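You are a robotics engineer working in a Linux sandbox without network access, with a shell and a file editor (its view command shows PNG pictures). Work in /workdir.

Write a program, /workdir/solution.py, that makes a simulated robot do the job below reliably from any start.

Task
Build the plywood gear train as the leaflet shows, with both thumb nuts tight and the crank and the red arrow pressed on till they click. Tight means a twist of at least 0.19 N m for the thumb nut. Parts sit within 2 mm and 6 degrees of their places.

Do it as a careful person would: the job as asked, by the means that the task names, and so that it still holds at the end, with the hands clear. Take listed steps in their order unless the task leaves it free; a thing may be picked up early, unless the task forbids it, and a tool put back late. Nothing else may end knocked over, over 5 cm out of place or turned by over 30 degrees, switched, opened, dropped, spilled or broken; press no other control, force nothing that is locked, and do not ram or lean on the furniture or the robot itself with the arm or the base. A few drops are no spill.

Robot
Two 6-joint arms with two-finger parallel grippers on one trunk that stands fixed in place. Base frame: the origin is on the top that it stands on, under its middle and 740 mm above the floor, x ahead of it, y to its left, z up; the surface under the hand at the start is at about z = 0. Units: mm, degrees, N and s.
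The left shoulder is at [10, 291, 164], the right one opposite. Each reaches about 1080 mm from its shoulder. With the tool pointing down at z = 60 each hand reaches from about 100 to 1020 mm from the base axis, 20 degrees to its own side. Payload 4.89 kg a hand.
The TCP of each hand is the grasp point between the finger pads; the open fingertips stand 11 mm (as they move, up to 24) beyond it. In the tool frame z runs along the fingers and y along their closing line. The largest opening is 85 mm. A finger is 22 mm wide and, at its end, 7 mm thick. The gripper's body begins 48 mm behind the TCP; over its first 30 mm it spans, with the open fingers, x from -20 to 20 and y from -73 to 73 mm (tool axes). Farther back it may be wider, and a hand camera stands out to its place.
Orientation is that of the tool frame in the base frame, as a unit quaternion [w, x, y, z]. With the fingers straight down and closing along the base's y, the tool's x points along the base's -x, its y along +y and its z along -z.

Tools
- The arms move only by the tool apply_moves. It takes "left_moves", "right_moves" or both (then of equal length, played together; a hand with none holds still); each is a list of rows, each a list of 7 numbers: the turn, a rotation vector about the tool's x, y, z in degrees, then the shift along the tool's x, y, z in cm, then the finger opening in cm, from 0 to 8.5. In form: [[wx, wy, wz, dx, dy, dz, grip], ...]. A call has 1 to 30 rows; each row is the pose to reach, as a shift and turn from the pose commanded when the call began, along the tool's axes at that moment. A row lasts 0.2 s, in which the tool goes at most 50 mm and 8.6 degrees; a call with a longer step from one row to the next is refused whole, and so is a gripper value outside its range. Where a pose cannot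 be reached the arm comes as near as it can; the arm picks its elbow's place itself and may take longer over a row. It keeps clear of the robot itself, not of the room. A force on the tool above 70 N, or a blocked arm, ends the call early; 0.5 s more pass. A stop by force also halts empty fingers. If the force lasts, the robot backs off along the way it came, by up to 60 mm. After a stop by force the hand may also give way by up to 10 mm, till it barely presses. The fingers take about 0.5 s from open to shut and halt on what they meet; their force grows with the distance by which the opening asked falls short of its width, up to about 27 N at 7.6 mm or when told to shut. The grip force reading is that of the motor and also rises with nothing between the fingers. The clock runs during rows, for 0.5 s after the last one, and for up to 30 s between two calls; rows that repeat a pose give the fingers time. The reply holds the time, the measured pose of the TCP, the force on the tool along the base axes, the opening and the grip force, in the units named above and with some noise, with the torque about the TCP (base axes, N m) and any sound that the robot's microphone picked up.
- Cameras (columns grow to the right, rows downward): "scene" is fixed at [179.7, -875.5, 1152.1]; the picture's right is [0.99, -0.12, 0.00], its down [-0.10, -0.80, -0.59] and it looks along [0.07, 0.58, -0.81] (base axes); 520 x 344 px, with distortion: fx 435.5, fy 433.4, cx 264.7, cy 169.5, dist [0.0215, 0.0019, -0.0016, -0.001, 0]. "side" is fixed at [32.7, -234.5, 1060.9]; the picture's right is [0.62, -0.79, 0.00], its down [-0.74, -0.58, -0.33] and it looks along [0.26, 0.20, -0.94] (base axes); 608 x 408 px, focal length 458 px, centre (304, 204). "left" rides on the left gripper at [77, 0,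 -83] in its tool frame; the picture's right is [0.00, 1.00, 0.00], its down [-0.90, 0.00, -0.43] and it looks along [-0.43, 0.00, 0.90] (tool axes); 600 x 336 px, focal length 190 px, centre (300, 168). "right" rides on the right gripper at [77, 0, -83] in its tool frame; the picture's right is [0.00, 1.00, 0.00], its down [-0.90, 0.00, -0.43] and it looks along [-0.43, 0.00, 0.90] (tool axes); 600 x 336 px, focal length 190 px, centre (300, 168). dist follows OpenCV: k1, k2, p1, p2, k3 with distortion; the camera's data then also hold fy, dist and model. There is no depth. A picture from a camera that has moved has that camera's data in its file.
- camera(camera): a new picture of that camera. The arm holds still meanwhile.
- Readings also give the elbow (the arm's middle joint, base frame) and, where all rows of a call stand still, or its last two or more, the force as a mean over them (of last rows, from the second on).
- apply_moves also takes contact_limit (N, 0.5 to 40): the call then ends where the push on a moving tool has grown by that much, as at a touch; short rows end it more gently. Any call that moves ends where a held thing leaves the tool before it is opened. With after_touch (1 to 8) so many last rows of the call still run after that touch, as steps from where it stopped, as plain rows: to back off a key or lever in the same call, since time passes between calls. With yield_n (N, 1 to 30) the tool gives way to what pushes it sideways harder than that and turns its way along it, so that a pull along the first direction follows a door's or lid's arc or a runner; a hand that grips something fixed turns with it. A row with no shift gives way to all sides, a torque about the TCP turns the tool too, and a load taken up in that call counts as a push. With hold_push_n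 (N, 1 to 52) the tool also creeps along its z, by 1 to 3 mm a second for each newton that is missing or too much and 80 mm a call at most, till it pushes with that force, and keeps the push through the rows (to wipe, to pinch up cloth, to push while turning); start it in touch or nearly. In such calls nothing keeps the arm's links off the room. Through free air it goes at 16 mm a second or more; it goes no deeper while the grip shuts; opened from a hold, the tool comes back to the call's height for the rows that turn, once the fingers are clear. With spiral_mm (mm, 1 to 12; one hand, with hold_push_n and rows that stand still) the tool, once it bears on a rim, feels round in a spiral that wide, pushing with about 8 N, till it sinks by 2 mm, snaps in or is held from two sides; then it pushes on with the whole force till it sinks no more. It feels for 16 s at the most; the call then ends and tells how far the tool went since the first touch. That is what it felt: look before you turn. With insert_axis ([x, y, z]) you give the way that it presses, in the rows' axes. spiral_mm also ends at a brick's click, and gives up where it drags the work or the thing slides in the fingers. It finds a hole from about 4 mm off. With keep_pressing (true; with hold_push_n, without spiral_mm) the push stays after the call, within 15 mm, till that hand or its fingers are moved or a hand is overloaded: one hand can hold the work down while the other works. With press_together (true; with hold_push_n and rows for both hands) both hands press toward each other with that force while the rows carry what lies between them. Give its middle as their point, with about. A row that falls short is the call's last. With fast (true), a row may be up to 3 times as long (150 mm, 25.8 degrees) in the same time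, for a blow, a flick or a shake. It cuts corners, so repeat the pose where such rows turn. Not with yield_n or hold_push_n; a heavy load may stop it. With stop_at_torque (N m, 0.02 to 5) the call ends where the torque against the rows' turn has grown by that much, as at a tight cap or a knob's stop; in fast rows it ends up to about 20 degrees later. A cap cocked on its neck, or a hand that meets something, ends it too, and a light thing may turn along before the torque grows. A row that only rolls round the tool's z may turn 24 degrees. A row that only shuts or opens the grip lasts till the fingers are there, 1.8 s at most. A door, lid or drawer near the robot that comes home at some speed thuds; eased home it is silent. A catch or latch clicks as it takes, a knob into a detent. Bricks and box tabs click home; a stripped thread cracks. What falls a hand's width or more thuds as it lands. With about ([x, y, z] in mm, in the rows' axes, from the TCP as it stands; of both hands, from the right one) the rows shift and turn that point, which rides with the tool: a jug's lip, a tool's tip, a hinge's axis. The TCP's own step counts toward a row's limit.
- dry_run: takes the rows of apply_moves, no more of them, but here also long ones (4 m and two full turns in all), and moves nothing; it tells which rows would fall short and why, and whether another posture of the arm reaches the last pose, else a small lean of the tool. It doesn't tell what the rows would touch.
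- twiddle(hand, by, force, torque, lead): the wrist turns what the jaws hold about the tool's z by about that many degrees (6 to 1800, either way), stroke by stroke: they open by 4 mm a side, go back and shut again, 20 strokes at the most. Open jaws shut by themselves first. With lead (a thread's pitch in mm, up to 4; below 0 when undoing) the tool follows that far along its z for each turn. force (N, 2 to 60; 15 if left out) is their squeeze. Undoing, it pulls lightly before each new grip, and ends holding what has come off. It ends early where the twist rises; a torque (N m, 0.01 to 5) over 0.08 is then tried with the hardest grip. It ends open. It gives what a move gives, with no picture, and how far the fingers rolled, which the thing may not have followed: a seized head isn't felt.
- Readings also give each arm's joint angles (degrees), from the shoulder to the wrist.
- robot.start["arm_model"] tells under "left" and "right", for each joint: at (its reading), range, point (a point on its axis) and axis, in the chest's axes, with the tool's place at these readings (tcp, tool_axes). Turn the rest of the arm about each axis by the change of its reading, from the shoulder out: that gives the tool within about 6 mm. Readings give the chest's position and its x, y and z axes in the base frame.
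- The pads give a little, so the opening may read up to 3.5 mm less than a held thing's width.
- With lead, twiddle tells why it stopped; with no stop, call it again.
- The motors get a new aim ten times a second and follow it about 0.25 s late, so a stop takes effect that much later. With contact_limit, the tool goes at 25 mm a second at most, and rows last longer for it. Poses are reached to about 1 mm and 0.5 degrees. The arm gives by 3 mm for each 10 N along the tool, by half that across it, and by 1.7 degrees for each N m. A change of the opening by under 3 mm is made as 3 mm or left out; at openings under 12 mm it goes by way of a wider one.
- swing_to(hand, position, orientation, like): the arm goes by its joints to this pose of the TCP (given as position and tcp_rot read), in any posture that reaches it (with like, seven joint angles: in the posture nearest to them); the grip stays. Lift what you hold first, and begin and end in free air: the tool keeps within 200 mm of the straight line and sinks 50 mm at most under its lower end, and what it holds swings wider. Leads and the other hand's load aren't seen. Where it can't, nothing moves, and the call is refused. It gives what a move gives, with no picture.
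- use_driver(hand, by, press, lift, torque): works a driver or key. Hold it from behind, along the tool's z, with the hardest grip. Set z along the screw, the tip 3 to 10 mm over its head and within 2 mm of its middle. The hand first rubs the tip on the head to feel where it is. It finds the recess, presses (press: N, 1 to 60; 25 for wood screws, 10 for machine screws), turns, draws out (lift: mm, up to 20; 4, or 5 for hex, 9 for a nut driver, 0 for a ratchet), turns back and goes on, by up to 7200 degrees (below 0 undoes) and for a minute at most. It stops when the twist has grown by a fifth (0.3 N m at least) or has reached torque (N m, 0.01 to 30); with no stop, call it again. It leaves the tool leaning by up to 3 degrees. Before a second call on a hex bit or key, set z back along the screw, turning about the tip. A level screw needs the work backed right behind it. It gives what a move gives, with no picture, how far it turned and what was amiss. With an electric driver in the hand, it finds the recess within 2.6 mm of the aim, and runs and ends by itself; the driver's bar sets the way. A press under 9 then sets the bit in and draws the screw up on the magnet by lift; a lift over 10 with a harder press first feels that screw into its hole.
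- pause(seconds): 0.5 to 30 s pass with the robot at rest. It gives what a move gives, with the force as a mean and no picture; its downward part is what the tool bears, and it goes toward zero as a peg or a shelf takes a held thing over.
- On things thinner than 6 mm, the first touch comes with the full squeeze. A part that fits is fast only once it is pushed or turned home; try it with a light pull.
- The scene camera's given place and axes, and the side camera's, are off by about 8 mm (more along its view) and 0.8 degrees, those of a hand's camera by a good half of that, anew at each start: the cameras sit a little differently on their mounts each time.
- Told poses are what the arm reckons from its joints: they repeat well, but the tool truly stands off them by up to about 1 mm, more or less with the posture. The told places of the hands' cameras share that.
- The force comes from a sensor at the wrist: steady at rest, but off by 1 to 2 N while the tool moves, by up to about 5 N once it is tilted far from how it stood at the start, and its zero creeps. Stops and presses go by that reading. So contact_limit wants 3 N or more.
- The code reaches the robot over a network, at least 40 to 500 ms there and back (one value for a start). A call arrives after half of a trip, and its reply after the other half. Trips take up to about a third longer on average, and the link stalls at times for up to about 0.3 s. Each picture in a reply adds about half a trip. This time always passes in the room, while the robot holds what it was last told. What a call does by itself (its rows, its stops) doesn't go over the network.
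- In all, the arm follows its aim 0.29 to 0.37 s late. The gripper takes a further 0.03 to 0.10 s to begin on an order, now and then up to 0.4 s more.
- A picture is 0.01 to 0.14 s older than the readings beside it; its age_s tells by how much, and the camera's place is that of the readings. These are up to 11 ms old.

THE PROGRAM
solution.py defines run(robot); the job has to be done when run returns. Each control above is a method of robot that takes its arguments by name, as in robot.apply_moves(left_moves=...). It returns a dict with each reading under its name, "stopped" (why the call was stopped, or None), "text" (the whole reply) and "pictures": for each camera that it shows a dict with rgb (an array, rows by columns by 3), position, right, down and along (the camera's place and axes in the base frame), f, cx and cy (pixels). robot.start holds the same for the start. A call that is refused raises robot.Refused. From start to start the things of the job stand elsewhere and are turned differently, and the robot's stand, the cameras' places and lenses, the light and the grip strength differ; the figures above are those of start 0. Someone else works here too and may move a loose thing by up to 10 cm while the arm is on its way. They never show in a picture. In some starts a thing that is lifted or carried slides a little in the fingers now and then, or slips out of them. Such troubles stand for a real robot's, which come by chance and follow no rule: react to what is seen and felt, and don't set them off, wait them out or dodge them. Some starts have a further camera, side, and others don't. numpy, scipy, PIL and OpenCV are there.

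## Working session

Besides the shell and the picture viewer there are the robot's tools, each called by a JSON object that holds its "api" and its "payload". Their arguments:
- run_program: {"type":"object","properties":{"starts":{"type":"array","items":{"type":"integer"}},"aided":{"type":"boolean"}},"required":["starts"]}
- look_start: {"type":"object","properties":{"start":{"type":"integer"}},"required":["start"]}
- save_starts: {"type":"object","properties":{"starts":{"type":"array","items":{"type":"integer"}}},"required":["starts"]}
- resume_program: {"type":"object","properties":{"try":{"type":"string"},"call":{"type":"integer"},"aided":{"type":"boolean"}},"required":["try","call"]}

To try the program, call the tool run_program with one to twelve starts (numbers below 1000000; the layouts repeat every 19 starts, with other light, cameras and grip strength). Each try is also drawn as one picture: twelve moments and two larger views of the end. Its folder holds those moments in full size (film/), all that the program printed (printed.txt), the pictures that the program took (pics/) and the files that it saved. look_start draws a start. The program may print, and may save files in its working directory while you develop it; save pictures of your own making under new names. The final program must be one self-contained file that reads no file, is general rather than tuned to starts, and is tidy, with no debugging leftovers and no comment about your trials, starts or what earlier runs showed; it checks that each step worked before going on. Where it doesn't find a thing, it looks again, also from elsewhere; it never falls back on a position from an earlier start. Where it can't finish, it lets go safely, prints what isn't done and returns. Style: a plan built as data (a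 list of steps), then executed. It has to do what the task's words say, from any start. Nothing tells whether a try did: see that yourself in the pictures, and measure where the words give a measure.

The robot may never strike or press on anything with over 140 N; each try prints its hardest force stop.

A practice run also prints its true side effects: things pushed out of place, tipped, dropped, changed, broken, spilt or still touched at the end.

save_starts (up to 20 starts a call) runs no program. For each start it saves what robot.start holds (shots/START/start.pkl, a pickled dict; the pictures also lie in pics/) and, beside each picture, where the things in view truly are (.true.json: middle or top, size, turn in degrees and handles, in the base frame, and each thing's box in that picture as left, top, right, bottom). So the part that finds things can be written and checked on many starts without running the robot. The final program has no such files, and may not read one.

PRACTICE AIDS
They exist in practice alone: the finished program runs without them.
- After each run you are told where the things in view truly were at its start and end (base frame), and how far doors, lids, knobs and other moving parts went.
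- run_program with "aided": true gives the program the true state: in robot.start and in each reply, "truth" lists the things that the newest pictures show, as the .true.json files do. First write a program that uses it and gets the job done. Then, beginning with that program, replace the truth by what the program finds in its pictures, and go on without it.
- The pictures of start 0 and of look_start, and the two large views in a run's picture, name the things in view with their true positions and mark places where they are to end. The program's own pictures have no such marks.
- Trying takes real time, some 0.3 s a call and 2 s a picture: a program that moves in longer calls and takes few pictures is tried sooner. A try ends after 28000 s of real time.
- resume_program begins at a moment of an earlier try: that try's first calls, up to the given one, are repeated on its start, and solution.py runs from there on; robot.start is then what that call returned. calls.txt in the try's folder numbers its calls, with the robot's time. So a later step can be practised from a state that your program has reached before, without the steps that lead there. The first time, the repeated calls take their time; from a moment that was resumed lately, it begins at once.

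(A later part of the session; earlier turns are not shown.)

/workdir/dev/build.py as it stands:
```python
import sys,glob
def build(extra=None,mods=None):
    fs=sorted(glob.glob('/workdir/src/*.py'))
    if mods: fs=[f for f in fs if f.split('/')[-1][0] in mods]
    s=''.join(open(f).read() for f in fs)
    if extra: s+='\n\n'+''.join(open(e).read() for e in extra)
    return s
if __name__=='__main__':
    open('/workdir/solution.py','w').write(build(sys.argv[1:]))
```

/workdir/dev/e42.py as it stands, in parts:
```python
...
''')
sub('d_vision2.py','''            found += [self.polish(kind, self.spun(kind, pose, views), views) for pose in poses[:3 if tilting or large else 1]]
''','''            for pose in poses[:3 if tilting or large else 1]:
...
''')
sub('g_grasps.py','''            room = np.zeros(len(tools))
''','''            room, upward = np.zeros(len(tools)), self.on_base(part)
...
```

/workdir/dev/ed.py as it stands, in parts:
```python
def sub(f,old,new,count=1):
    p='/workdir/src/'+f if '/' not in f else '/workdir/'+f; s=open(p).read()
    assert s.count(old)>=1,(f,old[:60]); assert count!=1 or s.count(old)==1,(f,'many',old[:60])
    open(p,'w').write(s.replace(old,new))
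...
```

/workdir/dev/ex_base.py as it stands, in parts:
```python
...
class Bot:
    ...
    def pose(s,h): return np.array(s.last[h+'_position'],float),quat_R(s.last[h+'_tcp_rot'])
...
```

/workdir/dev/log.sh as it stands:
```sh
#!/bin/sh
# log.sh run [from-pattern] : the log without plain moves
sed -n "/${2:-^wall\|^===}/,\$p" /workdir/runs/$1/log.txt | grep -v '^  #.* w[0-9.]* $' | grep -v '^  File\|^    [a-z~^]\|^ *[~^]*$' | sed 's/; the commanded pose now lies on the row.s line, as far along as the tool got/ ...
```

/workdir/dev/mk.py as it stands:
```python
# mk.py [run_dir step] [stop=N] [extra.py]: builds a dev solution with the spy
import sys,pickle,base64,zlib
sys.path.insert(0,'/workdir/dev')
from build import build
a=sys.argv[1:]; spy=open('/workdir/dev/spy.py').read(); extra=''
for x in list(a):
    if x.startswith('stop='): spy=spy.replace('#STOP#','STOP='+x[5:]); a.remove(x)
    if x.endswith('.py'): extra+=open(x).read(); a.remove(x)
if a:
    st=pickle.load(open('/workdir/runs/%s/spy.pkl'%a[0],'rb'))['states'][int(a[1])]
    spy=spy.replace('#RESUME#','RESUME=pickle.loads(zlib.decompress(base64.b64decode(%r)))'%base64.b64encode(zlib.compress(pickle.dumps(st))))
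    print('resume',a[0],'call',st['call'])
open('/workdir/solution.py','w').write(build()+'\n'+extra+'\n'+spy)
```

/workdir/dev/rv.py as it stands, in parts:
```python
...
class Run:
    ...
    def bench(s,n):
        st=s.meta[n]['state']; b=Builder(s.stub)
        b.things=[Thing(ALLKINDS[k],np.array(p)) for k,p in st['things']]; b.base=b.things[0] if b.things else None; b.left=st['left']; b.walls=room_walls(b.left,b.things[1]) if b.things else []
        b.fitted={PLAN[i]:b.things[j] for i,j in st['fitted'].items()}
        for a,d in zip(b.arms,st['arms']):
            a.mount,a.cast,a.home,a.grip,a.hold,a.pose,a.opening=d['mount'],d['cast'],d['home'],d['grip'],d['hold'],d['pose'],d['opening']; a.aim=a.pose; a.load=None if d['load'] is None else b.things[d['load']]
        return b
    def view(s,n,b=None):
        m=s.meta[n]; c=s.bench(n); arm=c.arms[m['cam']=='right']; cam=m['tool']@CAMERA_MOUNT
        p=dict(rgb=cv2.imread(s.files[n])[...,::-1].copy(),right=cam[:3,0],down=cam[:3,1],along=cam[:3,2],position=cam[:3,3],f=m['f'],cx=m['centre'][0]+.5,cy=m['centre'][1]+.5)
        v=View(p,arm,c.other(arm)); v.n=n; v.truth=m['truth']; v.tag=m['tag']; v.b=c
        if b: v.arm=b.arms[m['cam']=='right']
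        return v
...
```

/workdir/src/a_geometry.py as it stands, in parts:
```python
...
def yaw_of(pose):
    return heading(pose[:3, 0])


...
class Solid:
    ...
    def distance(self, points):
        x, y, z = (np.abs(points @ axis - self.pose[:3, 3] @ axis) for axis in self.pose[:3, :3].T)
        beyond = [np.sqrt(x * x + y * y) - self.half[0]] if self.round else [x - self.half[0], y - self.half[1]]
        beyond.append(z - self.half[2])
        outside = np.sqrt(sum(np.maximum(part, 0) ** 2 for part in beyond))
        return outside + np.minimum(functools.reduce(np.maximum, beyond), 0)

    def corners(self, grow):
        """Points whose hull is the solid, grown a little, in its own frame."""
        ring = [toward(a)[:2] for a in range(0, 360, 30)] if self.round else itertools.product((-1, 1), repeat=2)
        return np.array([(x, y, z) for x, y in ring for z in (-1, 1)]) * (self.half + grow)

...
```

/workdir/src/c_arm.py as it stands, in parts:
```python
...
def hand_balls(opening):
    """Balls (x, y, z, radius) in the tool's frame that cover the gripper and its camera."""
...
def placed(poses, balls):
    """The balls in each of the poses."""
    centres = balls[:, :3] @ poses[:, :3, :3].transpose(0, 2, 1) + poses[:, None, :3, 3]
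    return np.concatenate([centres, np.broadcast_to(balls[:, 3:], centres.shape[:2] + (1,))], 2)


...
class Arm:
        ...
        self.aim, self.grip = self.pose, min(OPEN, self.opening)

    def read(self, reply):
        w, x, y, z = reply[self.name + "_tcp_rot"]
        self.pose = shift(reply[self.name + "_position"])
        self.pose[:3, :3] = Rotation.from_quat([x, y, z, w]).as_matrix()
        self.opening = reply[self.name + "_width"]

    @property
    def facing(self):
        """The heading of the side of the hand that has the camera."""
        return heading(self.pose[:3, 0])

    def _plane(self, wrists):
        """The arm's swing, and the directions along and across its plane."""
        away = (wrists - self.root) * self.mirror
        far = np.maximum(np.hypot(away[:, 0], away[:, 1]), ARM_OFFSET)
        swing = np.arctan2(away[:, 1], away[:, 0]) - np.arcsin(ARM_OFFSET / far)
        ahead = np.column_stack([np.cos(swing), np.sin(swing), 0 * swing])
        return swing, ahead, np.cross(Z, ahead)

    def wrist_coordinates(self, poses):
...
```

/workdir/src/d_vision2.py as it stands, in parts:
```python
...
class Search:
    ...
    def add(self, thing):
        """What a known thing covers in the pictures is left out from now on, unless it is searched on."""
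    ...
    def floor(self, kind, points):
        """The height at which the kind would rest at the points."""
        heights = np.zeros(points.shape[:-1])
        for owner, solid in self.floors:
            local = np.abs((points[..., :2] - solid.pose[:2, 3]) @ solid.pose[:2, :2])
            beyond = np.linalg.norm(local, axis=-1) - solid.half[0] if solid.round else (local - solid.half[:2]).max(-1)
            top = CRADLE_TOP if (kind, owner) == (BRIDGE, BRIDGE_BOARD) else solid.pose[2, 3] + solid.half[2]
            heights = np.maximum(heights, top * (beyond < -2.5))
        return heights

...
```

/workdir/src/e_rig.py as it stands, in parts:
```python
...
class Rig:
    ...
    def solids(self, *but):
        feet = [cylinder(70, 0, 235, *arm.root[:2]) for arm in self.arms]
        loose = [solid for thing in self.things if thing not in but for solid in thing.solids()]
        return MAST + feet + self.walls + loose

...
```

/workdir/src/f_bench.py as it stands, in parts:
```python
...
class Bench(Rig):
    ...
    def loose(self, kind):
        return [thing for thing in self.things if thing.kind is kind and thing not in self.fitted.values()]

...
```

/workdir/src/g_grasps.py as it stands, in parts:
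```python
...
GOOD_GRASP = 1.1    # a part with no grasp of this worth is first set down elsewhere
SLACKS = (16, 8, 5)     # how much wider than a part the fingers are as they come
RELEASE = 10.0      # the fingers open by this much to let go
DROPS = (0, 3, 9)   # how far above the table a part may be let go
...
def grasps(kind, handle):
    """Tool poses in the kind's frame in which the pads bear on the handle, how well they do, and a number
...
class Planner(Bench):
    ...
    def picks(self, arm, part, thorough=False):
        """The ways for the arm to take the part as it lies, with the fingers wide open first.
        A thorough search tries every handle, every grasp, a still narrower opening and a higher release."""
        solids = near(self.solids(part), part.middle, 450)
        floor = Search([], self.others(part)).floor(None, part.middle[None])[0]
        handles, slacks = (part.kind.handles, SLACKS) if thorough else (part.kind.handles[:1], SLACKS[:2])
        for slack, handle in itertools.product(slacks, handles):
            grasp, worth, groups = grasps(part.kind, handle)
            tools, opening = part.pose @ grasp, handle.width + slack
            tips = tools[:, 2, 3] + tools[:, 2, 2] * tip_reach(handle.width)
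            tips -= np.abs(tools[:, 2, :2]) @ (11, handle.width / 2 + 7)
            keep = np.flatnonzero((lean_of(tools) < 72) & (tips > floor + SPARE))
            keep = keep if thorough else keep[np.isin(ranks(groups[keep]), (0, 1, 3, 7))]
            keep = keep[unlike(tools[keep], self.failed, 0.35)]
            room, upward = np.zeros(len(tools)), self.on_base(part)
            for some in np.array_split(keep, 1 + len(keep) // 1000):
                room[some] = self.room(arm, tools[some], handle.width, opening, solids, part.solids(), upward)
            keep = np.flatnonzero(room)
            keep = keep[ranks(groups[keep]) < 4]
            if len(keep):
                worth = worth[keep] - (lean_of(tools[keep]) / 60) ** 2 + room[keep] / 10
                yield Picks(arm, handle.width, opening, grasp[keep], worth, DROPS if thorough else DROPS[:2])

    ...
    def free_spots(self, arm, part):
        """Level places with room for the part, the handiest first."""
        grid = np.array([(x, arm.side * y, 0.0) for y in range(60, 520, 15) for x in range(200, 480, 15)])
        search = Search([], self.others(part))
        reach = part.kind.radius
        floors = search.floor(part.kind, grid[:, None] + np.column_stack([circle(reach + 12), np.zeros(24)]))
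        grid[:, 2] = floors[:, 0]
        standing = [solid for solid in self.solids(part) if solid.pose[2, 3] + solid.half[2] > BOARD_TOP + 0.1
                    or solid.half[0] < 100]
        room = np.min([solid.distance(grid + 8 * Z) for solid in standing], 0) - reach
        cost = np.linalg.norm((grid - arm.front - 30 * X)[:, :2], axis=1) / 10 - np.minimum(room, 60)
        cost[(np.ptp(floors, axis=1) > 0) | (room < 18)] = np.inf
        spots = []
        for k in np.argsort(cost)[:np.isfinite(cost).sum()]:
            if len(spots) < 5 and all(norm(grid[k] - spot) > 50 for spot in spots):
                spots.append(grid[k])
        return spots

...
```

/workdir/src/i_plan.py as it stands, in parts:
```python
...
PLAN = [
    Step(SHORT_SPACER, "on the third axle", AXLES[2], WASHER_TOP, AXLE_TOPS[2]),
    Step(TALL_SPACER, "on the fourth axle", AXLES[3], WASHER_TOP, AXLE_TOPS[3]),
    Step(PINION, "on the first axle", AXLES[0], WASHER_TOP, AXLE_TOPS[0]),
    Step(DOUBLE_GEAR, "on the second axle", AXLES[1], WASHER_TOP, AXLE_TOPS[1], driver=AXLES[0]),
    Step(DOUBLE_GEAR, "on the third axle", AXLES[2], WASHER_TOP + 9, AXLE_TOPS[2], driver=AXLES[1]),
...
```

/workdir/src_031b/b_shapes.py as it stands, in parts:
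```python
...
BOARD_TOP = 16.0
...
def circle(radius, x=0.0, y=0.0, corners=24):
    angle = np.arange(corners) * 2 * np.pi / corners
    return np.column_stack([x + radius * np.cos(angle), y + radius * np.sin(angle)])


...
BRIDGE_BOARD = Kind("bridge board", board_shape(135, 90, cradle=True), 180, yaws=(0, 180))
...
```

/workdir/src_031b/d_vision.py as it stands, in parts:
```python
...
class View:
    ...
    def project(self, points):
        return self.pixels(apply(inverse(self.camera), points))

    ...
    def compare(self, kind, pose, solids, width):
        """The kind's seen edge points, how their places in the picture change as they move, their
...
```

```bash
cd /workdir; sh dev/log.sh 032_start203 "=== step 8" 260 | head -120; diff /tmp/p2_before.txt /tmp/p2_after.txt | head -30
```

```text
=== step 8 the bridge plate on the sleeves call 302 clock 552.0
 spot 305 1.09 bridge plate c[ 371.26 -193.67   28.  ] yaw -86.6 tilt 180.0 ~err[-0.7  0.3  0. ] yaw -87 tilt 0
 move right direct lean 0/0 worth 2.26 width 22 open 38 daring 0 goal [319.17  94.85  62.  ] tilt 180
  #310 dry_run every row is in reach
   felt False miss [0.  0.1 0.2] 
   sups seize [0.76, 0.73] 
 load 316 sup 0.58 d [-0.4  0.  -0.1] [ 0.  -0.2  0.1] bridge plate c[319.66  94.93 110.41] yaw -89.8 tilt 179.8 ~err[-0.3 -0.1 -0.6] yaw -90 tilt 0
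 base sup [0.61, 0.59, 0.61, 0.55, 0.6] d [0.66 0.01] -0.14 err[-0.2 -0.1 -0. ] yaw -90 tilt 0
   felt False miss [ 0.3  0.4 -0.4] h 97.4
 load 319 sup 0.6 d [ 0.   0.  -0.1] [ 0. -0. -0.] bridge plate c[319.94  95.19 100.6 ] yaw -89.8 tilt 179.8 ~err[-1.1  0.2 -0.4] yaw -90 tilt 0
 base sup [0.6, 0.6, 0.6, 0.52, 0.6] d [-0.34  0.01] -0.01 err[-0.5 -0.1 -0. ] yaw -90 tilt 0
  #320 580s  r15 contact=8.0 p[319.8  95.   76.3] F[-0.2  0.7  1.8] T[-0.07 -0.03 -0.01] w22.0 stopped in row 15 (right hand): TOUCH
   felt True miss [0.3 0.3 5.4] h 55.4
 base sup [0.57, 0.55, 0.56, 0.56, 0.56] d [ 0.   -0.11] 0.02 err[-0.5 -0.2 -0. ] yaw -90 tilt 0
 onpin 323 -0.4 bridge plate c[319.71  94.83  58.6 ] yaw -89.9 tilt 180.0 ~err[-0.3 -0.2 -0.4] yaw -90 tilt 0
   sups find_on_pin [0.74, 0.74, 0.74, 0.63, 0.3, 0.14, 0.12, 0.17, 0.15] 
 done None local [-0.08  0.24 -0.4 ] spin 0.1 bridge plate c[319.71  94.83  58.6 ] yaw -89.9 tilt 180.0 ~err[-0.3 -0.2 -0.4] yaw -90 tilt 0
=== step 9 the thumb nut tight on the first post call 324 clock 584.0
 spot 327 0.85 thumb nut c[ 183.27 -159.99    6.  ] yaw -110.3 tilt 180.0 ~err[ 0.3  0.  -0. ] yaw -156 tilt 180
 round 4 thumb nut c[ 183.21 -160.21    6.  ] yaw -110.0 tilt 180.0 ~err[ 0.2 -0.2 -0. ] yaw -156 tilt 180
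   sups walk_round [0.52, 0.3] 
 move right interim lean 50/40 worth 0.07 width 25 open 41 daring 0 goal [ 440.  -294.    15.6] tilt 90
  #342 dry_run every row is in reach
   felt False miss [-0.3 -0.1  0.2] 
   sups seize [0.56, 0.53] 
 load 348 sup 0.51 d [ 0.3 -0.   0. ] [ 0.  -0.2  0. ] thumb nut c[ 440.29 -300.3   104.59] yaw -179.8 tilt 90.0 ~err[-0.7 -0.3 -0.4] yaw 8 tilt 90
  #349 646s  r30 contact=4 p[ 440.2 -279.7   25. ] F[-1.9  2.1  0.5] T[-0.24 -0.16  0.23] w26.0 stopped in row 30 (right hand): TOUCH
   felt True miss [0.1 0.1 0.8] h 7.4
 spot 354 0.46 thumb nut c[ 438.25 -299.68   13.5 ] yaw 179.1 tilt 90.4 ~err[-0.7  0.3  0.5] yaw 0 tilt 90
 spot 363 0.45 thumb nut c[ 438.19 -300.03   12.58] yaw 179.8 tilt 90.4 ~err[-0.8 -0.  -0.4] yaw 0 tilt 90
 round 4 thumb nut c[ 438.19 -300.05   12.48] yaw 179.9 tilt 90.4 ~err[-0.8 -0.  -0.5] yaw 0 tilt 90
   sups walk_round [0.37, 0.2] 
 move right interim lean 40/35 worth 0.94 width 25 open 41 daring 0 goal [ 440.4  -301.5     4.86] tilt 15
  #368 dry_run every row is in reach
  #369 676s  r29 contact=6.0 p[ 438.1 -315.4   31.9] F[ 2.9 -1.   4.1] T[-0.19  0.36  0.22] w41.6 stopped in row 29 (right hand): TOUCH
   felt True miss [-0.3 -1.6  4.8] 
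TROUBLE #371 the fingers did not close on the thumb nut as they should
the thumb nut tight on the first post: the fingers did not close on the thumb nut as they should
 spot 375 0.53 thumb nut c[ 438.23 -300.08   12.67] yaw -179.1 tilt 89.1 ~err[-0.8 -0.1 -0.3] yaw 0 tilt 90
 spot 385 0.47 thumb nut c[ 438.04 -300.07   12.6 ] yaw -179.3 tilt 89.7 ~err[-1.  -0.1 -0.4] yaw 0 tilt 90
 round 4 thumb nut c[ 438.03 -300.07   12.59] yaw -179.4 tilt 89.7 ~err[-1.  -0.1 -0.4] yaw 0 tilt 90
   sups walk_round [0.38, 0.23] 
 move right interim lean 30/45 worth 0.95 width 25 open 41 daring 0 goal [ 440.4  -298.5     4.86] tilt 15
  #390 dry_run every row is in reach
  #391 716s  r29 contact=6.0 p[ 438.6 -314.8   33. ] F[ 2.1 -0.9  3.5] T[-0.1   0.3   0.12] w41.6 stopped in row 29 (right hand): TOUCH
   felt True miss [ 0.5 -1.4  5.2] 
TROUBLE #393 the fingers did not close on the thumb nut as they should
the thumb nut tight on the first post: the fingers did not close on the thumb nut as they should
 base sup [0.48, 0.48, 0.37, 0.36, 0.35] d [0.6  0.54] 0.02 err[ 0.1  0.3 -0. ] yaw -90 tilt 0
 onpin 405 -0.2 bridge plate c[320.16  95.23  58.79] yaw -89.9 tilt 179.9 ~err[ 0.2  0.2 -0.2] yaw -90 tilt 0
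   sups find_on_pin [0.73, 0.73, 0.73, 0.46, 0.13, 0.11, 0.07, 0.07, 0.06] 
 spot 409 0.49 thumb nut c[ 437.68 -300.6    12.55] yaw -178.3 tilt 88.2 ~err[-1.3 -0.6 -0.4] yaw 0 tilt 90
 spot 418 0.47 thumb nut c[ 438.12 -300.16   12.77] yaw -179.5 tilt 89.8 ~err[-0.9 -0.2 -0.2] yaw 0 tilt 90
 round 4 thumb nut c[ 438.13 -300.16   12.79] yaw -179.5 tilt 89.8 ~err[-0.9 -0.2 -0.2] yaw 0 tilt 90
   sups walk_round [0.4, 0.15] 
 move right interim lean 30/45 worth 0.81 width 25 open 41 daring 0 goal [ 440.4  -301.5     4.86] tilt 15
  #423 dry_run every row is in reach
  #424 777s  r29 contact=6.0 p[ 435.5 -313.3   37.1] F[ 2.1 -0.7  3.4] T[-0.11  0.36  0.13] w41.6 stopped in row 29 (right hand): TOUCH
   felt True miss [-0.5 -1.6  6.5] 
TROUBLE #426 the fingers did not close on the thumb nut as they should
the thumb nut tight on the first post: the fingers did not close on the thumb nut as they should
 spot 430 0.50 thumb nut c[ 438.3  -300.29   12.93] yaw -179.9 tilt 89.7 ~err[-0.7 -0.3 -0.1] yaw 0 tilt 90
 spot 440 0.49 thumb nut c[ 438.18 -300.16   12.49] yaw 179.4 tilt 90.1 ~err[-0.8 -0.2 -0.5] yaw 0 tilt 90
 round 4 thumb nut c[ 438.17 -300.16   12.47] yaw 179.4 tilt 90.1 ~err[-0.8 -0.2 -0.5] yaw 0 tilt 90
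   sups walk_round [0.41, 0.24] 
 move right interim lean 22/56 worth 0.82 width 25 open 41 daring 0 goal [ 441.1  -301.1     4.86] tilt 15
  #446 dry_run every row is in reach
   felt False miss [-0.   0.5  0.1] 
   sups seize [0.49, 0.4, 0.39, 0.38, 0.49, 0.43, 0.51, 0.44] 
 load 452 sup 0.58 d [-0.  -0.1 -0. ] [ 0.  -0.4  0.4] thumb nut c[ 439.51 -300.23  100.52] yaw 88.9 tilt 15.3 ~err[-0.5  0.8  0.5] yaw 140 tilt 15
   felt False miss [-0.3  0.2  0.7] h 2.2
 spot 458 0.67 thumb nut c[ 440.66 -301.43    8.04] yaw 91.7 tilt 12.2 ~err[-0.3  1.6  2. ] yaw 139 tilt 0
 spot 467 0.73 thumb nut c[ 440.69 -302.61    6.  ] yaw 93.1 tilt 0.0 ~err[-0.3  0.4  0. ] yaw 139 tilt 0
 round 4 thumb nut c[ 440.69 -302.61    6.  ] yaw 93.1 tilt 0.0 ~err[-0.3  0.4  0. ] yaw 139 tilt 0
   sups walk_round [0.51, 0.25] 
 move right direct lean 0/0 worth 1.98 width 25 open 41 daring 0 goal [320.05 207.19  62.  ] tilt 0
  #472 dry_run every row is in reach
   felt False miss [-0.3 -0.1 -0.1] 
   sups seize [0.59, 0.53] 
 load 478 sup 0.56 d [-0.3 -0.1 -0. ] [ 0.   0.1 -0. ] thumb nut c[319.15 206.85 113.24] yaw 90.1 tilt 0.1 ~err[-0.9 -0.2  0.2] yaw 136 tilt 0
 base sup [0.64, 0.64, 0.64, 0.3, 0.31] d [-0.42  0.1 ] 0.15 err[-0.3  0.4 -0. ] yaw -90 tilt 0
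   felt False miss [-0.5  0.2 -0.4] h 80.6
 load 481 sup 0.58 d [ 0.  0. -0.] [ 0.  -0.   0.1] thumb nut c[318.86 207.48  86.67] yaw 89.9 tilt 0.1 ~err[-1.1 -0.5 -0.3] yaw 136 tilt 0
 base sup [0.65, 0.49, 0.65, 0.37, 0.33] d [-0.68  0.03] -0.38 err[-1.   0.4 -0. ] yaw -90 tilt 0
  #482 884s  r7 contact=8.0 p[318.8 207.3  93.7] F[-0.5  0.8  1.3] T[-0.06 -0.11  0.  ] w25.3 stopped in row 7 (right hand): TOUCH
   felt True miss [-0.7 -0.3  5.7] h 67.5
 base sup [0.65, 0.3, 0.65, 0.35, 0.26] d [-0.3   0.03] 0.10 err[-1.3  0.4 -0. ] yaw -90 tilt 0
 onpin 485 5.9 thumb nut c[318.92 207.18  73.94] yaw 90.1 tilt 0.1 ~err[-0.1  0.2 -0.1] yaw 136 tilt 0
   sups find_on_pin [0.1, 0.56, 0.56, 0.56] 
 base sup [0.7, 0.7, 0.7, 0.55, 0.5] d [0.41 0.02] 0.15 err[-0.9  0.5  0. ] yaw -90 tilt 0
 base sup [0.7, 0.7, 0.7, 0.54, 0.49] d [-0.  0.] -0.00 err[-0.9  0.5  0. ] yaw -90 tilt 0
 onpin 491 5.5 thumb nut c[318.96 207.28  73.54] yaw 90.4 tilt 0.0 ~err[-0.   0.3 -0.5] yaw 136 tilt 0
   sups find_on_pin [0.56, 0.56, 0.56, 0.56] 
   felt False miss [ 0.1 -0.4  0. ] 
  #493 970s twiddle r0 hand=right by=1440.0 torque=0.27 lead=1.0 p[319.2 207.4  90.3] F[-0.6  0.2  1.1] T[-0.04 -0.06 -0.02] w38.8 fingers rolled: 1210.0 | strokes: 7
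  #494 1020s twiddle r0 hand=right by=567.74 torque=0.27 lead=1.0 p[318.6 207.5  88.1] F[-0.6  0.6  0.7] T[-0.08 -0.07 -0.03] w38.8 fingers rolled: 568.0 | strokes: 5
  #495 1050s twiddle r0 hand=right by=360.0 torque=0.27 lead=0.05 p[318.5 206.8  86.6] F[0.4 0.3 0.8] T[-0.03  0.07 -0.03] w38.8 fingers rolled: 360.0 | strokes: 4
  #496 1064s twiddle r0 hand=right by=360.0 torque=0.27 lead=0.05 p[318.4 206.3  87. ] F[0.1 0.3 0.8] T[-0.06  0.02 -0.03] w39.1 fingers rolled: 27.0 | strokes: 2 | stopped: the twist at the wrist rose to the torque asked for
 base sup [0.6, 0.6, 0.61, 0.49, 0.43] d [-0.26 -0.  ] 0.24 err[-0.2  0.5 -0. ] yaw -90 tilt 0
 onpin 498 0.0 thumb nut c[318.17 207.21  68.01] yaw 90.4 tilt 0.2 ~err[-0.8  0.2  0. ] yaw 127 tilt 0
   sups find_on_pin [0.45, 0.42, 0.18, 0.16] 
 done None local [ 0.15 -0.1   0.01] spin 0.2 thumb nut c[318.17 207.21  68.01] yaw 90.4 tilt 0.2 ~err[-0.8  0.2  0. ] yaw 127 tilt 0
The gear train is built.
END clock 1071.1 cpu 28 MB 280
1,2c1,2
< 0: output g l l20/20 w1.60; thumb nu r l20/20 w1.42; thumb nu via(r l60/30 w0.26 t90) via(r l30/46 w1.16 t15) r l0/0 w1.98; arrow via(r l60/60 w-0.65 t60) r l0/0 w1.47; 25s clear(thumb nu d0 True 11s)
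< 1: short sp l l20/20 w1.17; double g l l36/30 w1.16; output g l l22/0 w2.10; arrow via(r l20/20 w1.33 t0) r l0/0 w1.47; 10s 
---
> 0: output g l l20/20 w1.60; thumb nu r l20/20 w1.42; thumb nu via(r l60/30 w0.26 t90) via(r l30/46 w1.16 t15) r l0/0 w1.98; arrow via(r l60/60 w-0.65 t60) r l0/0 w1.47; 22s prepa(thumb nu d0 True 10s)
> 1: short sp l l20/20 w1.17; double g l l36/30 w1.16; output g l l22/0 w2.10; arrow via(r l20/20 w1.33 t0) r l0/0 w1.47; 9s 
6,7c6,7
< 5: drive pi via(l l21/65 w0.90 t15) l l0/0 w2.33; pillar s l l0/0 w2.29; arrow r l10/10 w1.11; 4s 
< 6: drive pi via(l l26/66 w0.42 narrow t15) l l0/0 w2.33; output g l l21/0 w2.14; thumb nu via(r l20/20 w1.15 t0) r l0/0 w1.98; thumb nu r l20/20 w1.42; 3s 
---
> 5: drive pi via(l l21/65 w0.90 t15) l l0/0 w2.33; pillar s l l0/0 w2.29; arrow r l10/10 w1.11; 3s 
> 6: drive pi via(l l26/66 w0.42 narrow t15) l l0/0 w2.33; output g l l21/0 w2.14; thumb nu via(r l20/20 w1.15 t0) r l0/0 w1.98; thumb nu r l20/20 w1.42; 2s 
9,11c9,11
< 8: short sp l l30/30 w0.81; double g l l20/20 w1.48; thumb nu via(r l20/10 w2.07 t30) r l0/0 w1.98; arrow r l10/10 w1.26; 7s 
< 9: output g l l32/20 w1.68; thumb nu r l20/20 w1.42; thumb nu via(r l50/40 w0.07 t90) via(r l40/35 w1.35 t15) r l0/0 w1.98; 14s clear(thumb nu d0 True 10s)
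< 10: short sp l l30/30 w0.81; double g l l20/20 w1.71; 3s 
---
> 8: short sp l l30/30 w0.81; double g l l20/20 w1.48; thumb nu via(r l20/10 w2.07 t30) r l0/0 w1.98; arrow r l10/10 w1.26; 6s 
> 9: output g l l32/20 w1.68; thumb nu r l20/20 w1.42; thumb nu via(r l50/40 w0.07 t90) via(r l40/35 w1.35 t15) r l0/0 w1.98; 14s prepa(thumb nu d0 True 10s)
> 10: short sp l l30/30 w0.81; double g l l20/20 w1.71; 2s 
13,18c13,18
< 12: double g l l27/20 w1.62; thumb nu via(r l31/61 w0.12 t30) r l0/0 w1.98; crank r l10/10 w1.24; 3s 
< 13: thumb nu via(r l60/30 w0.26 t90) via(r l40/36 w1.20 t15) r l0/0 w1.98; 12s clear(thumb nu d0 True 7s)
< 14: output g l l30/30 w1.72; thumb nu via(r l60/30 w0.26 t90) via(r l40/36 w1.20 t15) r l0/0 w1.98; arrow r l20/20 w1.67; 17s clear(thumb nu d0 True 11s)
< 15: drive pi via(l l51/50 w0.51 t0) l l0/0 w2.33; double g l l20/20 w1.48; thumb nu via(r l21/40 w0.73 t0) r l0/0 w1.98; arrow r l10/10 w1.15; 4s clear(thumb nu d0 False 0s) clear(thumb nu d3 False 0s) clear(thumb nu d6 False 0s) clear(thumb nu d9 False 0s) clear(thumb nu d12 False 0s) freei(thumb nu d0 True 0s)
< 16: tall spa via(l l10/10 w1.92 t0) l l0/0 w1.98; double g via(l l30/30 w1.37 t0) l l0/0 w2.24; 4s 
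< 17: short spacer MISSING; double g l l23/10 w1.61; thumb nu via(r l50/40 w-0.08 t90) via(r l20/65 w0.54 t45) r l0/0 w1.98; arrow via(r l30/30 w0.92 t0) r l0/0 w1.47; 13s clear(thumb nu d0 True 9s)
---
> 12: double g l l27/20 w1.62; thumb nu via(r l31/61 w0.12 t30) r l0/0 w1.98; crank r l10/10 w1.24; 2s 
> 13: thumb nu via(r l60/30 w0.26 t90) via(r l40/36 w1.20 t15) r l0/0 w1.98; 11s prepa(thumb nu d0 True 7s)
```

```bash
cd /workdir; export OMP_NUM_THREADS=1 OPENBLAS_NUM_THREADS=1; cat > dev/x7.py <<'E'
exec(open('/workdir/dev/rv.py').read())
np.set_printoptions(precision=1,suppress=True,linewidth=200)
r=Run('032_start203'); print(sorted(r.meta)[:60])
n=max(k for k in r.meta if k<369); b=r.bench(n); v=r.view(n)
for t in b.things: print(t.kind.name,t.middle,round(yaw_of(t.pose),1))
print([t for t in v.truth if 'board' in t['name']])
board=b.loose(BRIDGE_BOARD)[0]
tool=r.meta[n]['tool'].copy(); tool[:3,3]=(438.1,-315.4,31.9); print(tool)
B=placed(tool[None],hand_balls(41.6))[0]
for s in board.solids():
    d=s.distance(B[:,:3])-B[:,3]; print(d.min(),B[d.argmin()],hand_balls(41.6)[d.argmin()])
print((B[:,2]-B[:,3]).min())
im=cv2.resize(v.rgb[...,::-1].copy(),None,fx=2,fy=2)
pts,_,off,tr=v.compare(BRIDGE_BOARD,board.pose,[],1)
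for q in v.project(pts): cv2.circle(im,tuple(np.round(2*q+.5).astype(int).tolist()),1,(255,0,255),-1)
cv2.imwrite('/tmp/a.png',im)
E
python dev/x7.py
```

```text
[259, 263, 270, 273, 277, 281, 285, 292, 295, 301, 305, 309, 316, 319, 323, 327, 330, 333, 337, 341, 348, 354, 357, 360, 363, 367, 375, 378, 381, 385, 389, 398, 401, 405, 409, 412, 415, 418, 422, 430, 433, 436, 440, 445, 452, 458, 461, 464, 467, 471, 478, 481, 485, 491, 498]
base [319.5  94.8  37. ] -90.0
leaflet [579.4 135.1 131.4] -89.0
gear board [319.8 390.    8. ] 90.0
bridge board [ 309.2 -197.4   14.5] -86.5
bridge plate [319.7  94.8  58.6] -89.9
output gear [319.3  30.9  66.5] -94.1
double gear [319.5  73.2  38.3] 89.9
double gear [319.6 115.5  28.2] 89.9
drive pinion [319.8 158.5  56.7] 90.1
arrow [413.8  -9.5   6. ] -80.0
crank [ 281.5 -234.9   26.7] -56.6
thumb nut [ 282.8 -389.4    6. ] 155.9
thumb nut [ 438.2 -300.    12.5] 179.9
pillar sleeve [319.4 -17.1  37.3] 119.3
pillar sleeve [319.8 206.6  37.7] 89.9
short spacer [319.3  73.5  26.4] -60.1
tall spacer [319.6  30.8  30.9] 0.1
[{'name': 'bridge parts board', 'centre': [310.0, -198.0, 13.0], 'size': [270.0, 180.0, 25.0], 'yaw': -87.0, 'tilt': 0, 'foot_top_z': [0.0, 25.0]}, {'name': 'gear parts board', 'centre': [320.0, 390.0, 8.0], 'size': [250.0, 180.0, 16.0], 'yaw': -90.0, 'tilt': 0, 'foot_top_z': [0.0, 16.0]}]
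[[   0.    -1.     0.   438.1]
 [  -0.8    0.     0.6 -315.4]
 [  -0.6   -0.    -0.8   31.9]
 [   0.     0.     0.     1. ]]
2.3901564862522946 [ 408.9 -315.3   14.6    0. ] [11.  29.3 13.1  0. ]
137.20705122096766 [ 410.4 -292.7   22.     0. ] [-11.   27.8  22.1   0. ]
60.459069428271945 [ 410.4 -292.7   22.     0. ] [-11.   27.8  22.1   0. ]
7.724967153194182
```

View /tmp/a.png

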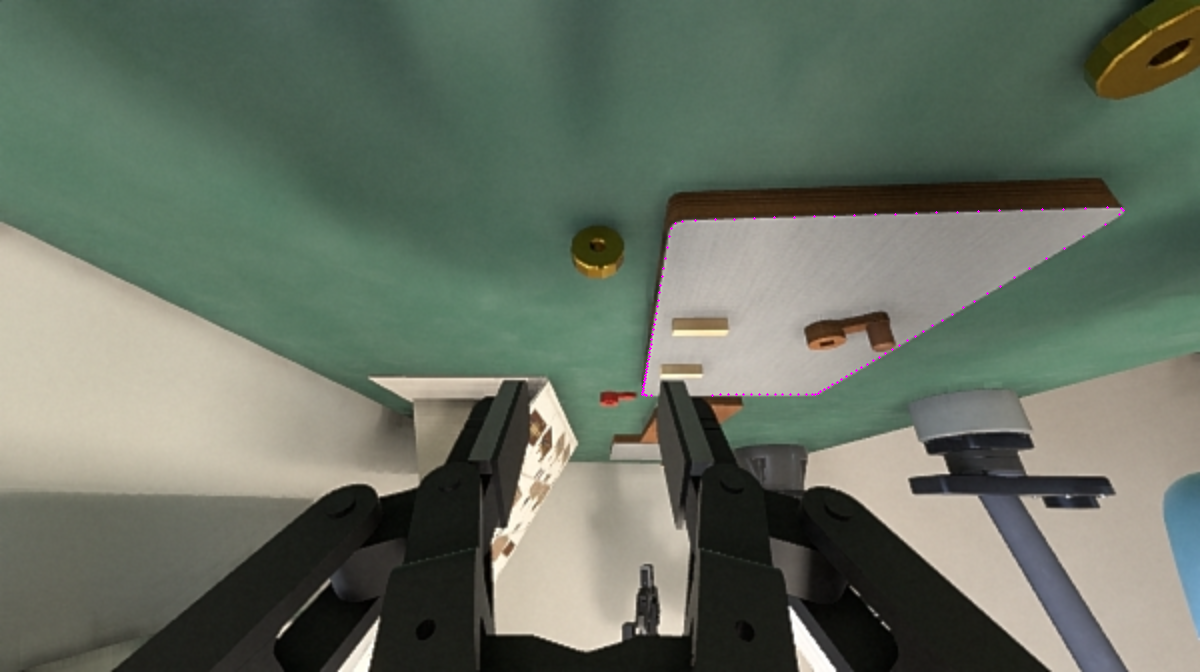

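```bash
cd /workdir/dev; export OMP_NUM_THREADS=1 OPENBLAS_NUM_THREADS=1
cat > /tmp/e3.py <<'E'
exec(open('/workdir/dev/ed.py').read())
sub('g_grasps.py','''SLACKS = (16, 8, 5)     # how much wider than a part the fingers are as they come
''','''SLACKS = ((13, 17), (8, 8), (5, 5))     # how much wider than a part the fingers come, and for how much there is room
''')
sub('g_grasps.py','''        for slack, handle in itertools.product(slacks, handles):
            grasp, worth, groups = grasps(part.kind, handle)
            tools, opening = part.pose @ grasp, handle.width + slack
''','''        for slack, handle in itertools.product(slacks, handles):
            grasp, worth, groups = grasps(part.kind, handle)
            tools, (opening, widest) = part.pose @ grasp, np.add(handle.width, slack)
''')
sub('g_grasps.py','''self.room(arm, tools[some], handle.width, opening, solids''','''self.room(arm, tools[some], handle.width, widest, solids''')
sub('g_grasps.py','''        standing = [solid for solid in self.solids(part) if solid.pose[2, 3] + solid.half[2] > BOARD_TOP + 0.1
                    or solid.half[0] < 100]
        room = np.min([solid.distance(grid + 8 * Z) for solid in standing], 0) - reach
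''','''        room = np.min([np.where(solid.corners(0)[:, 2].max() > grid[:, 2] + 0.1, solid.distance(grid + 8 * Z), np.inf)
                       for solid in self.solids(part)], 0) - reach
''')
E
python /tmp/e3.py; grep -n "def corners" -A8 ../src/*.py; cat p2.py
cat > x_fault.py <<'E'
def after_step(b,step):
    if step is PLAN[7] and not b.tries[PLAN[8]]: b.tries[PLAN[8]]=2
E
cd ..; python dev/mk.py 031_start203 6 stop=9 dev/x_fault.py; python -c "import solution"; (python dev/p2.py > /tmp/p2_after2.txt 2>&1 &)
```

```text
../src/a_geometry.py:138:    def corners(self, grow):
../src/a_geometry.py-139-        """Points whose hull is the solid, grown a little, in its own frame."""
../src/a_geometry.py-140-        ring = [toward(a)[:2] for a in range(0, 360, 30)] if self.round else itertools.product((-1, 1), repeat=2)
../src/a_geometry.py-141-        return np.array([(x, y, z) for x, y in ring for z in (-1, 1)]) * (self.half + grow)
../src/a_geometry.py-142-
../src/a_geometry.py-143-    def hides(self, eye, points, grow):
../src/a_geometry.py-144-        """Which points lie behind this solid, seen from the eye."""
../src/a_geometry.py-145-        origin = (eye - self.pose[:3, 3]) @ self.pose[:3, :3]
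../src/a_geometry.py-146-        ray = (points - eye) @ self.pose[:3, :3] + 1e-9
exec(open('/workdir/dev/p1.py').read().split("if __name__")[0])
LOG=[]
for name in('preparing_move',):
    def w(name=name,old=getattr(Planner,name)):
        def f(self,arm,part,*a,**k):
            t=time.time(); r=old(self,arm,part,*a,**k); LOG.append('%s(%s d%d %s %.0fs)'%(name[:5],part.kind.name[:8],self.daring,bool(r),time.time()-t)); return r
        return f
    setattr(Planner,name,w())
def two(n):
    LOG.clear(); t=one(n); return t+' '+' '.join(LOG)
if __name__=='__main__':
    with mp.Pool(2) as P:
        for t in P.imap(two,[int(a) for a in sys.argv[1:]] or range(19)): print(t,flush=True)
resume 031_start203 call 255
```

{"api": "resume_program", "payload": {"try": "031_start203", "call": 255, "aided": true}}

```text
start 203: the program ran to its end; ended at 684 s after 129 calls; force stops 0; side effects: none; picture: runs/033_start203/film.png
truly, at the start (base frame, mm): gear train base middle [320.0, 95.0, 37.0], turned -90.0 degrees; drive pinion middle [438.0, 544.0, 34.0], turned -117.0 degrees; double gear middle [364.0, 400.0, 24.0], turned -77.0 degrees; double gear middle [351.0, 558.0, 8.0], turned 98.0 degrees; output gear middle [210.0, 215.0, 25.0], turned -138.0 degrees; short spacer middle [397.0, 297.0, 21.0], turned 27.0 degrees; tall spacer middle [275.0, 387.0, 25.0], turned -88.0 degrees; pillar sleeve middle [250.0, -189.0, 34.0], turned 131.0 degrees; pillar sleeve middle [309.0, -146.0, 34.0], turned -87.0 degrees; bridge plate middle [372.0, -194.0, 28.0], turned -87.0 degrees; thumb nut middle [283.0, -390.0, 6.0], turned -24.0 degrees; thumb nut middle [183.0, -160.0, 6.0], turned -156.0 degrees; crank middle [282.0, -236.0, 27.0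], turned -57.0 degrees; arrow middle [414.0, -10.0, 6.0], turned -80.0 degrees; gear train leaflet middle [581.0, 140.0, 133.0], turned -89.0 degrees; gear parts board middle [320.0, 390.0, 8.0], turned -90.0 degrees
truly, at the end (base frame, mm): gear train base middle [320.0, 95.0, 37.0], turned -90.0 degrees; drive pinion middle [320.0, 159.0, 56.0], turned -90.0 degrees; double gear middle [320.0, 116.0, 30.0], turned -90.0 degrees; double gear middle [320.0, 74.0, 39.0], turned 88.0 degrees; output gear middle [320.0, 31.0, 65.0], turned 90.0 degrees; tall spacer middle [320.0, 31.0, 31.0], turned -112.0 degrees; pillar sleeve middle [320.0, -17.0, 38.0], turned 157.0 degrees; pillar sleeve middle [320.0, 207.0, 38.0], turned -101.0 degrees; bridge plate middle [320.0, 95.0, 59.0], turned -90.0 degrees; thumb nut middle [283.0, -390.0, 6.0], turned -24.0 degrees; thumb nut middle [183.0, -160.0, 6.0], turned -156.0 degrees; crank middle [282.0, -235.0, 27.0], turned -56.0 degrees; arrow middle [414.0, -10.0, 6.0], turned -80.0 degrees; gear parts board middle [320.0, 390.0, 8.0], turned -90.0 degrees; bridge parts board middle [310.0, -198.0, 13.0], turned -87.0 degrees
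['step 8 t'] [] ['The gear train is built.', 'END clock 684.1 cpu 8 MB 270']
```

```bash
cd /workdir/dev; export OMP_NUM_THREADS=1 OPENBLAS_NUM_THREADS=1; sh log.sh 033_start203 "=== step 8" 200 | head -40
cat > /tmp/e4.py <<'E'
exec(open('/workdir/dev/ed.py').read())
sub('g_grasps.py','''        room = np.min([np.where(solid.corners(0)[:, 2].max() > grid[:, 2] + 0.1, solid.distance(grid + 8 * Z), np.inf)
''','''        room = np.min([np.where(solid.top > grid[:, 2] + 0.1, solid.distance(grid + 8 * Z), np.inf)
''')
sub('a_geometry.py','''    def corners(self, grow):
''','''    @property
    def top(self):
        return self.pose[2, 3] + np.abs(self.pose[2, :3]) @ self.half

    def corners(self, grow):
''')
sub('d_vision2.py','''else solid.pose[2, 3] + solid.half[2]''','''else solid.top''')
E
python /tmp/e4.py; pkill -f p2.py; cd ..; python dev/p2.py > /tmp/p2_after2.txt 2>&1; cat /tmp/p2_before.txt | sed 's/ [0-9]*s.*//' > /tmp/a.txt; sed 's/ [0-9]*s.*//' /tmp/p2_after2.txt > /tmp/b.txt; cat /tmp/p2_after2.txt | cut -c1-260; echo; diff /tmp/a.txt /tmp/b.txt | grep '^<' | cut -c1-220
```

```text
=== step 8 the bridge plate on the sleeves call 302 clock 553.2
 base sup [0.61, 0.61, 0.38, 0.4, 0.37] d [0.07 0.4 ] -0.03 err[-0.1  0.2 -0. ] yaw -90 tilt 0
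 onpin 311 -0.4 pillar sleeve c[319.9  -17.05  37.62] yaw -135.1 tilt 0.1 ~err[-0.1 -0.  -0.4] yaw 157 tilt 0
   sups find_on_pin [0.63, 0.63, 0.39, 0.39, 0.31, 0.27, 0.23, 0.16, 0.15] 
 base sup [0.62, 0.4, 0.62, 0.33, 0.43] d [ 0.19 -0.04] 0.07 err[ 0.   0.1 -0. ] yaw -90 tilt 0
 onpin 321 -0.4 pillar sleeve c[320.09 207.04  37.57] yaw 90.0 tilt 0.2 ~err[ 0.1  0.  -0.4] yaw -101 tilt 0
   sups find_on_pin [0.52, 0.52, 0.32, 0.31, 0.25, 0.22, 0.19, 0.14, 0.11] 
 base sup [0.57, 0.57, 0.57, 0.57, 0.42] d [0.46 0.45] 0.01 err[ 0.5  0.6 -0. ] yaw -90 tilt 0
 onpin 331 4.2 output gear c[320.42  30.81  69.29] yaw -96.9 tilt 1.5 ~err[ 0.4  0.8 -0.7] yaw 103 tilt 2
   sups find_on_pin [0.39, 0.45, 0.45, 0.18, 0.11, 0.09] 
the output gear on the fourth axle: it stands too high
=== step 5 the output gear on the fourth axle call 331 clock 597.9
 base sup [0.6, 0.6, 0.45, 0.42, 0.38] d [-0.44  0.12] -0.04 err[0.1 0.7 0. ] yaw -90 tilt 0
 hanging 0.73 [320.34  31.89  44.03] yaw -77 tilt 2.1
 move left direct lean 2/0 worth 2.31 width 14 open 27 daring 0 goal [320.03  31.8   39.8 ] tilt 0
  #345 dry_run every row is in reach
   felt False miss [ 0.4 -0.4  0.3] 
   sups seize [0.5, 0.52] [0.24, 0.21, 0.22, 0.22, 0.36, 0.24, 0.2, 0.21, 0.23]
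 load 351 sup 0.53 d [0.3 0.1 0. ] [-0.1  0.9  0.1] output gear c[319.47  31.25 132.93] yaw -89.9 tilt 1.1 ~err[ 0.5 -0.8 -0.1] yaw 90 tilt 2
 base sup [0.59, 0.59, 0.59, 0.4, 0.28] d [-0.12 -0.42] 0.15 err[-0.1  0.3  0. ] yaw -90 tilt 0
   felt False miss [ 0.1  0.  -0.4] h 65.1
 load 354 sup 0.57 d [-0.1 -0.   0. ] [-0.   0.5  0.1] output gear c[320.2   31.48  90.41] yaw -90.0 tilt 0.5 ~err[ 0.2 -0.5 -0.6] yaw 90 tilt 1
 base sup [0.63, 0.63, 0.63, 0.39, 0.33] d [ 0.37 -0.03] -0.09 err[ 0.3  0.3 -0. ] yaw -90 tilt 0
  #355 636s  l10 contact=8.0 p[320.2  31.   79.2] F[0.2 0.1 1.7] T[-0.05 -0.03  0.  ] w14.1 stopped in row 10 (left hand): TOUCH
   felt True miss [-0.3  0.1  6. ] h 39.8
   felt False miss [-0.2  0.1 -0.3] h 39.8
 base sup [0.61, 0.61, 0.4, 0.38, 0.33] d [-0.21  0.17] 0.01 err[ 0.1  0.4 -0. ] yaw -90 tilt 0
 onpin 359 -0.1 output gear c[320.07  31.35  64.92] yaw -89.9 tilt 0.1 ~err[ 0.1  0.4 -0.1] yaw 90 tilt 0
   sups find_on_pin [0.56, 0.56, 0.18, 0.15, 0.18, 0.14] 
 done None local [ 0.17 -0.07 -0.13] spin 0.1 output gear c[320.07  31.35  64.92] yaw -89.9 tilt 0.1 ~err[ 0.1  0.4 -0.1] yaw 90 tilt 0
=== step 8 the bridge plate on the sleeves call 360 clock 641.2
 spot 364 1.07 bridge plate c[ 371.08 -193.61   28.  ] yaw -86.5 tilt 180.0 ~err[-0.9  0.4  0. ] yaw -87 tilt 0
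 move right direct lean 0/0 worth 2.26 width 22 open 35 daring 0 goal [320.11  95.42  62.  ] tilt 180
  #369 dry_run every row is in reach
   felt False miss [0.1 0.1 0.7] 
   sups seize [0.74, 0.71] 
 load 375 sup 0.59 d [ 0.1  0.  -0.1] [ 0.  -0.   0.1] bridge plate c[320.32  94.6  110.86] yaw -89.7 tilt 179.9 ~err[-0.7 -0.4 -0.1] yaw -90 tilt 0
 base sup [0.59, 0.59, 0.59, 0.53, 0.57] d [-0.68 -0.2 ] -0.01 err[-0.6  0.2 -0. ] yaw -90 tilt 0
   felt False miss [ 0.4 -0.4  0.1] h 97.9
 load 378 sup 0.6 d [ 0. -0. -0.] [ 0. -0.  0.] bridge plate c[319.93  94.77 100.91] yaw -89.8 tilt 179.9 ~err[-0.1 -0.2 -0.1] yaw -90 tilt 0
0: output g l l20/20 w1.60; thumb nu r l20/20 w1.42; thumb nu via(r l60/30 w0.25 t90) via(r l30/46 w1.16 t15) r l0/0 w1.98; arrow via(r l60/60 w-0.65 t60) r l0/0 w1.47; 19s prepa(thumb nu d0 True 9s)
1: short sp l l20/20 w1.17; double g l l36/30 w1.17; output g l l22/0 w2.15; arrow via(r l20/20 w1.33 t0) r l0/0 w1.47; 8s 
2: short spacer MISSING; drive pi l l20/20 w2.06; arrow r l30/30 w0.31 narrow; 1s 
3: output g l l31/10 w1.83; thumb nu r l20/20 w1.42; 2s 
4: arrow r l10/10 w1.25; 1s 
5: drive pi via(l l21/65 w0.90 t15) l l0/0 w2.33; pillar s l l0/0 w2.29; arrow r l10/10 w1.11; 3s 
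6: drive pi via(l l19/64 w0.73 t30) l l0/0 w2.33; output g l l21/0 w2.18; thumb nu r l20/20 w1.10; thumb nu r l20/20 w1.42; 2s 
7: short sp l l30/30 w0.81; drive pi l l20/20 w1.59; output g via(l l46/30 w1.24 t0) l l0/0 w2.31; pillar s r l20/20 w2.02; thumb nu r l20/20 w1.42; crank via(r l20/20 w1.33 t0) r l10/10 w1.22; arrow via(r l40/40 w0.12 t0) r l10/10 w1.25; 2s 
8: short sp l l30/30 w0.81; double g l l20/20 w1.50; thumb nu via(r l20/10 w2.07 t30) r l0/0 w1.98; arrow r l10/10 w1.25; 5s 
9: output g l l32/20 w1.69; thumb nu r l20/20 w1.42; thumb nu via(r l50/40 w0.07 t90) via(r l40/35 w1.35 t15) r l0/0 w1.98; 12s prepa(thumb nu d0 True 8s)
10: short sp l l30/30 w0.81; double g l l20/20 w1.73; 2s 
11: tall spa l l20/20 w1.48; double g l l19/0 w2.14; output g l l19/10 w2.09; arrow via(r l20/20 w1.33 t0) r l0/0 w1.47; 2s 
12: double g l l27/20 w1.63; thumb nu via(r l31/61 w0.11 t30) r l0/0 w1.98; crank r l10/10 w1.24; 2s 
13: thumb nu via(r l60/30 w0.26 t90) via(r l40/36 w1.20 t15) r l0/0 w1.98; 10s prepa(thumb nu d0 True 7s)
14: output g l l30/30 w1.72; thumb nu via(r l60/30 w0.26 t90) via(r l40/36 w1.20 t15) r l0/0 w1.98; arrow r l20/20 w1.67; 14s prepa(thumb nu d0 True 9s)
15: drive pi via(l l51/50 w0.51 t0) l l0/0 w2.33; double g l l20/20 w1.50; thumb nu via(r l21/40 w0.72 t0) r l0/0 w1.98; arrow r l10/10 w1.15; 3s prepa(thumb nu d0 False 0s) prepa(thumb nu d3 False 0s) prepa(thumb nu d6 False 0s) prepa(thumb nu d9 False 0s) pr
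16: tall spa via(l l10/10 w1.92 t0) l l0/0 w1.98; double g via(l l30/30 w1.39 t0) l l0/0 w2.24; 3s 
17: short spacer MISSING; double g l l23/10 w1.62; thumb nu via(r l50/40 w0.07 t90) via(r l40/35 w1.35 t15) r l0/0 w1.98; arrow via(r l30/30 w0.92 t0) r l0/0 w1.47; 12s prepa(thumb nu d0 True 8s)
18: thumb nu r l20/20 w1.42; thumb nu r l30/30 w1.13; 2s 

< 0: output g l l20/20 w1.60; thumb nu r l20/20 w1.42; thumb nu via(r l60/30 w0.26 t90) via(r l30/46 w1.16 t15) r l0/0 w1.98; arrow via(r l60/60 w-0.65 t60) r l0/0 w1.47;
< 3: output g l l21/10 w1.82; thumb nu r l20/20 w1.42;
< 4: arrow r l10/10 w1.26;
< 6: drive pi via(l l26/66 w0.42 narrow t15) l l0/0 w2.33; output g l l21/0 w2.14; thumb nu via(r l20/20 w1.15 t0) r l0/0 w1.98; thumb nu r l20/20 w1.42;
< 9: output g l l32/20 w1.68; thumb nu r l20/20 w1.42; thumb nu via(r l50/40 w0.07 t90) via(r l40/35 w1.35 t15) r l0/0 w1.98;
< 12: double g l l27/20 w1.62; thumb nu via(r l31/61 w0.12 t30) r l0/0 w1.98; crank r l10/10 w1.24;
< 15: drive pi via(l l51/50 w0.51 t0) l l0/0 w2.33; double g l l20/20 w1.48; thumb nu via(r l21/40 w0.73 t0) r l0/0 w1.98; arrow r l10/10 w1.15;
```

```bash
cd /workdir; export OMP_NUM_THREADS=1 OPENBLAS_NUM_THREADS=1; rm -rf src_033; cp -r src src_033; python dev/mk.py; python -c "import solution"; awk 'length>120' src/*.py
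```

```text
(no output)
```

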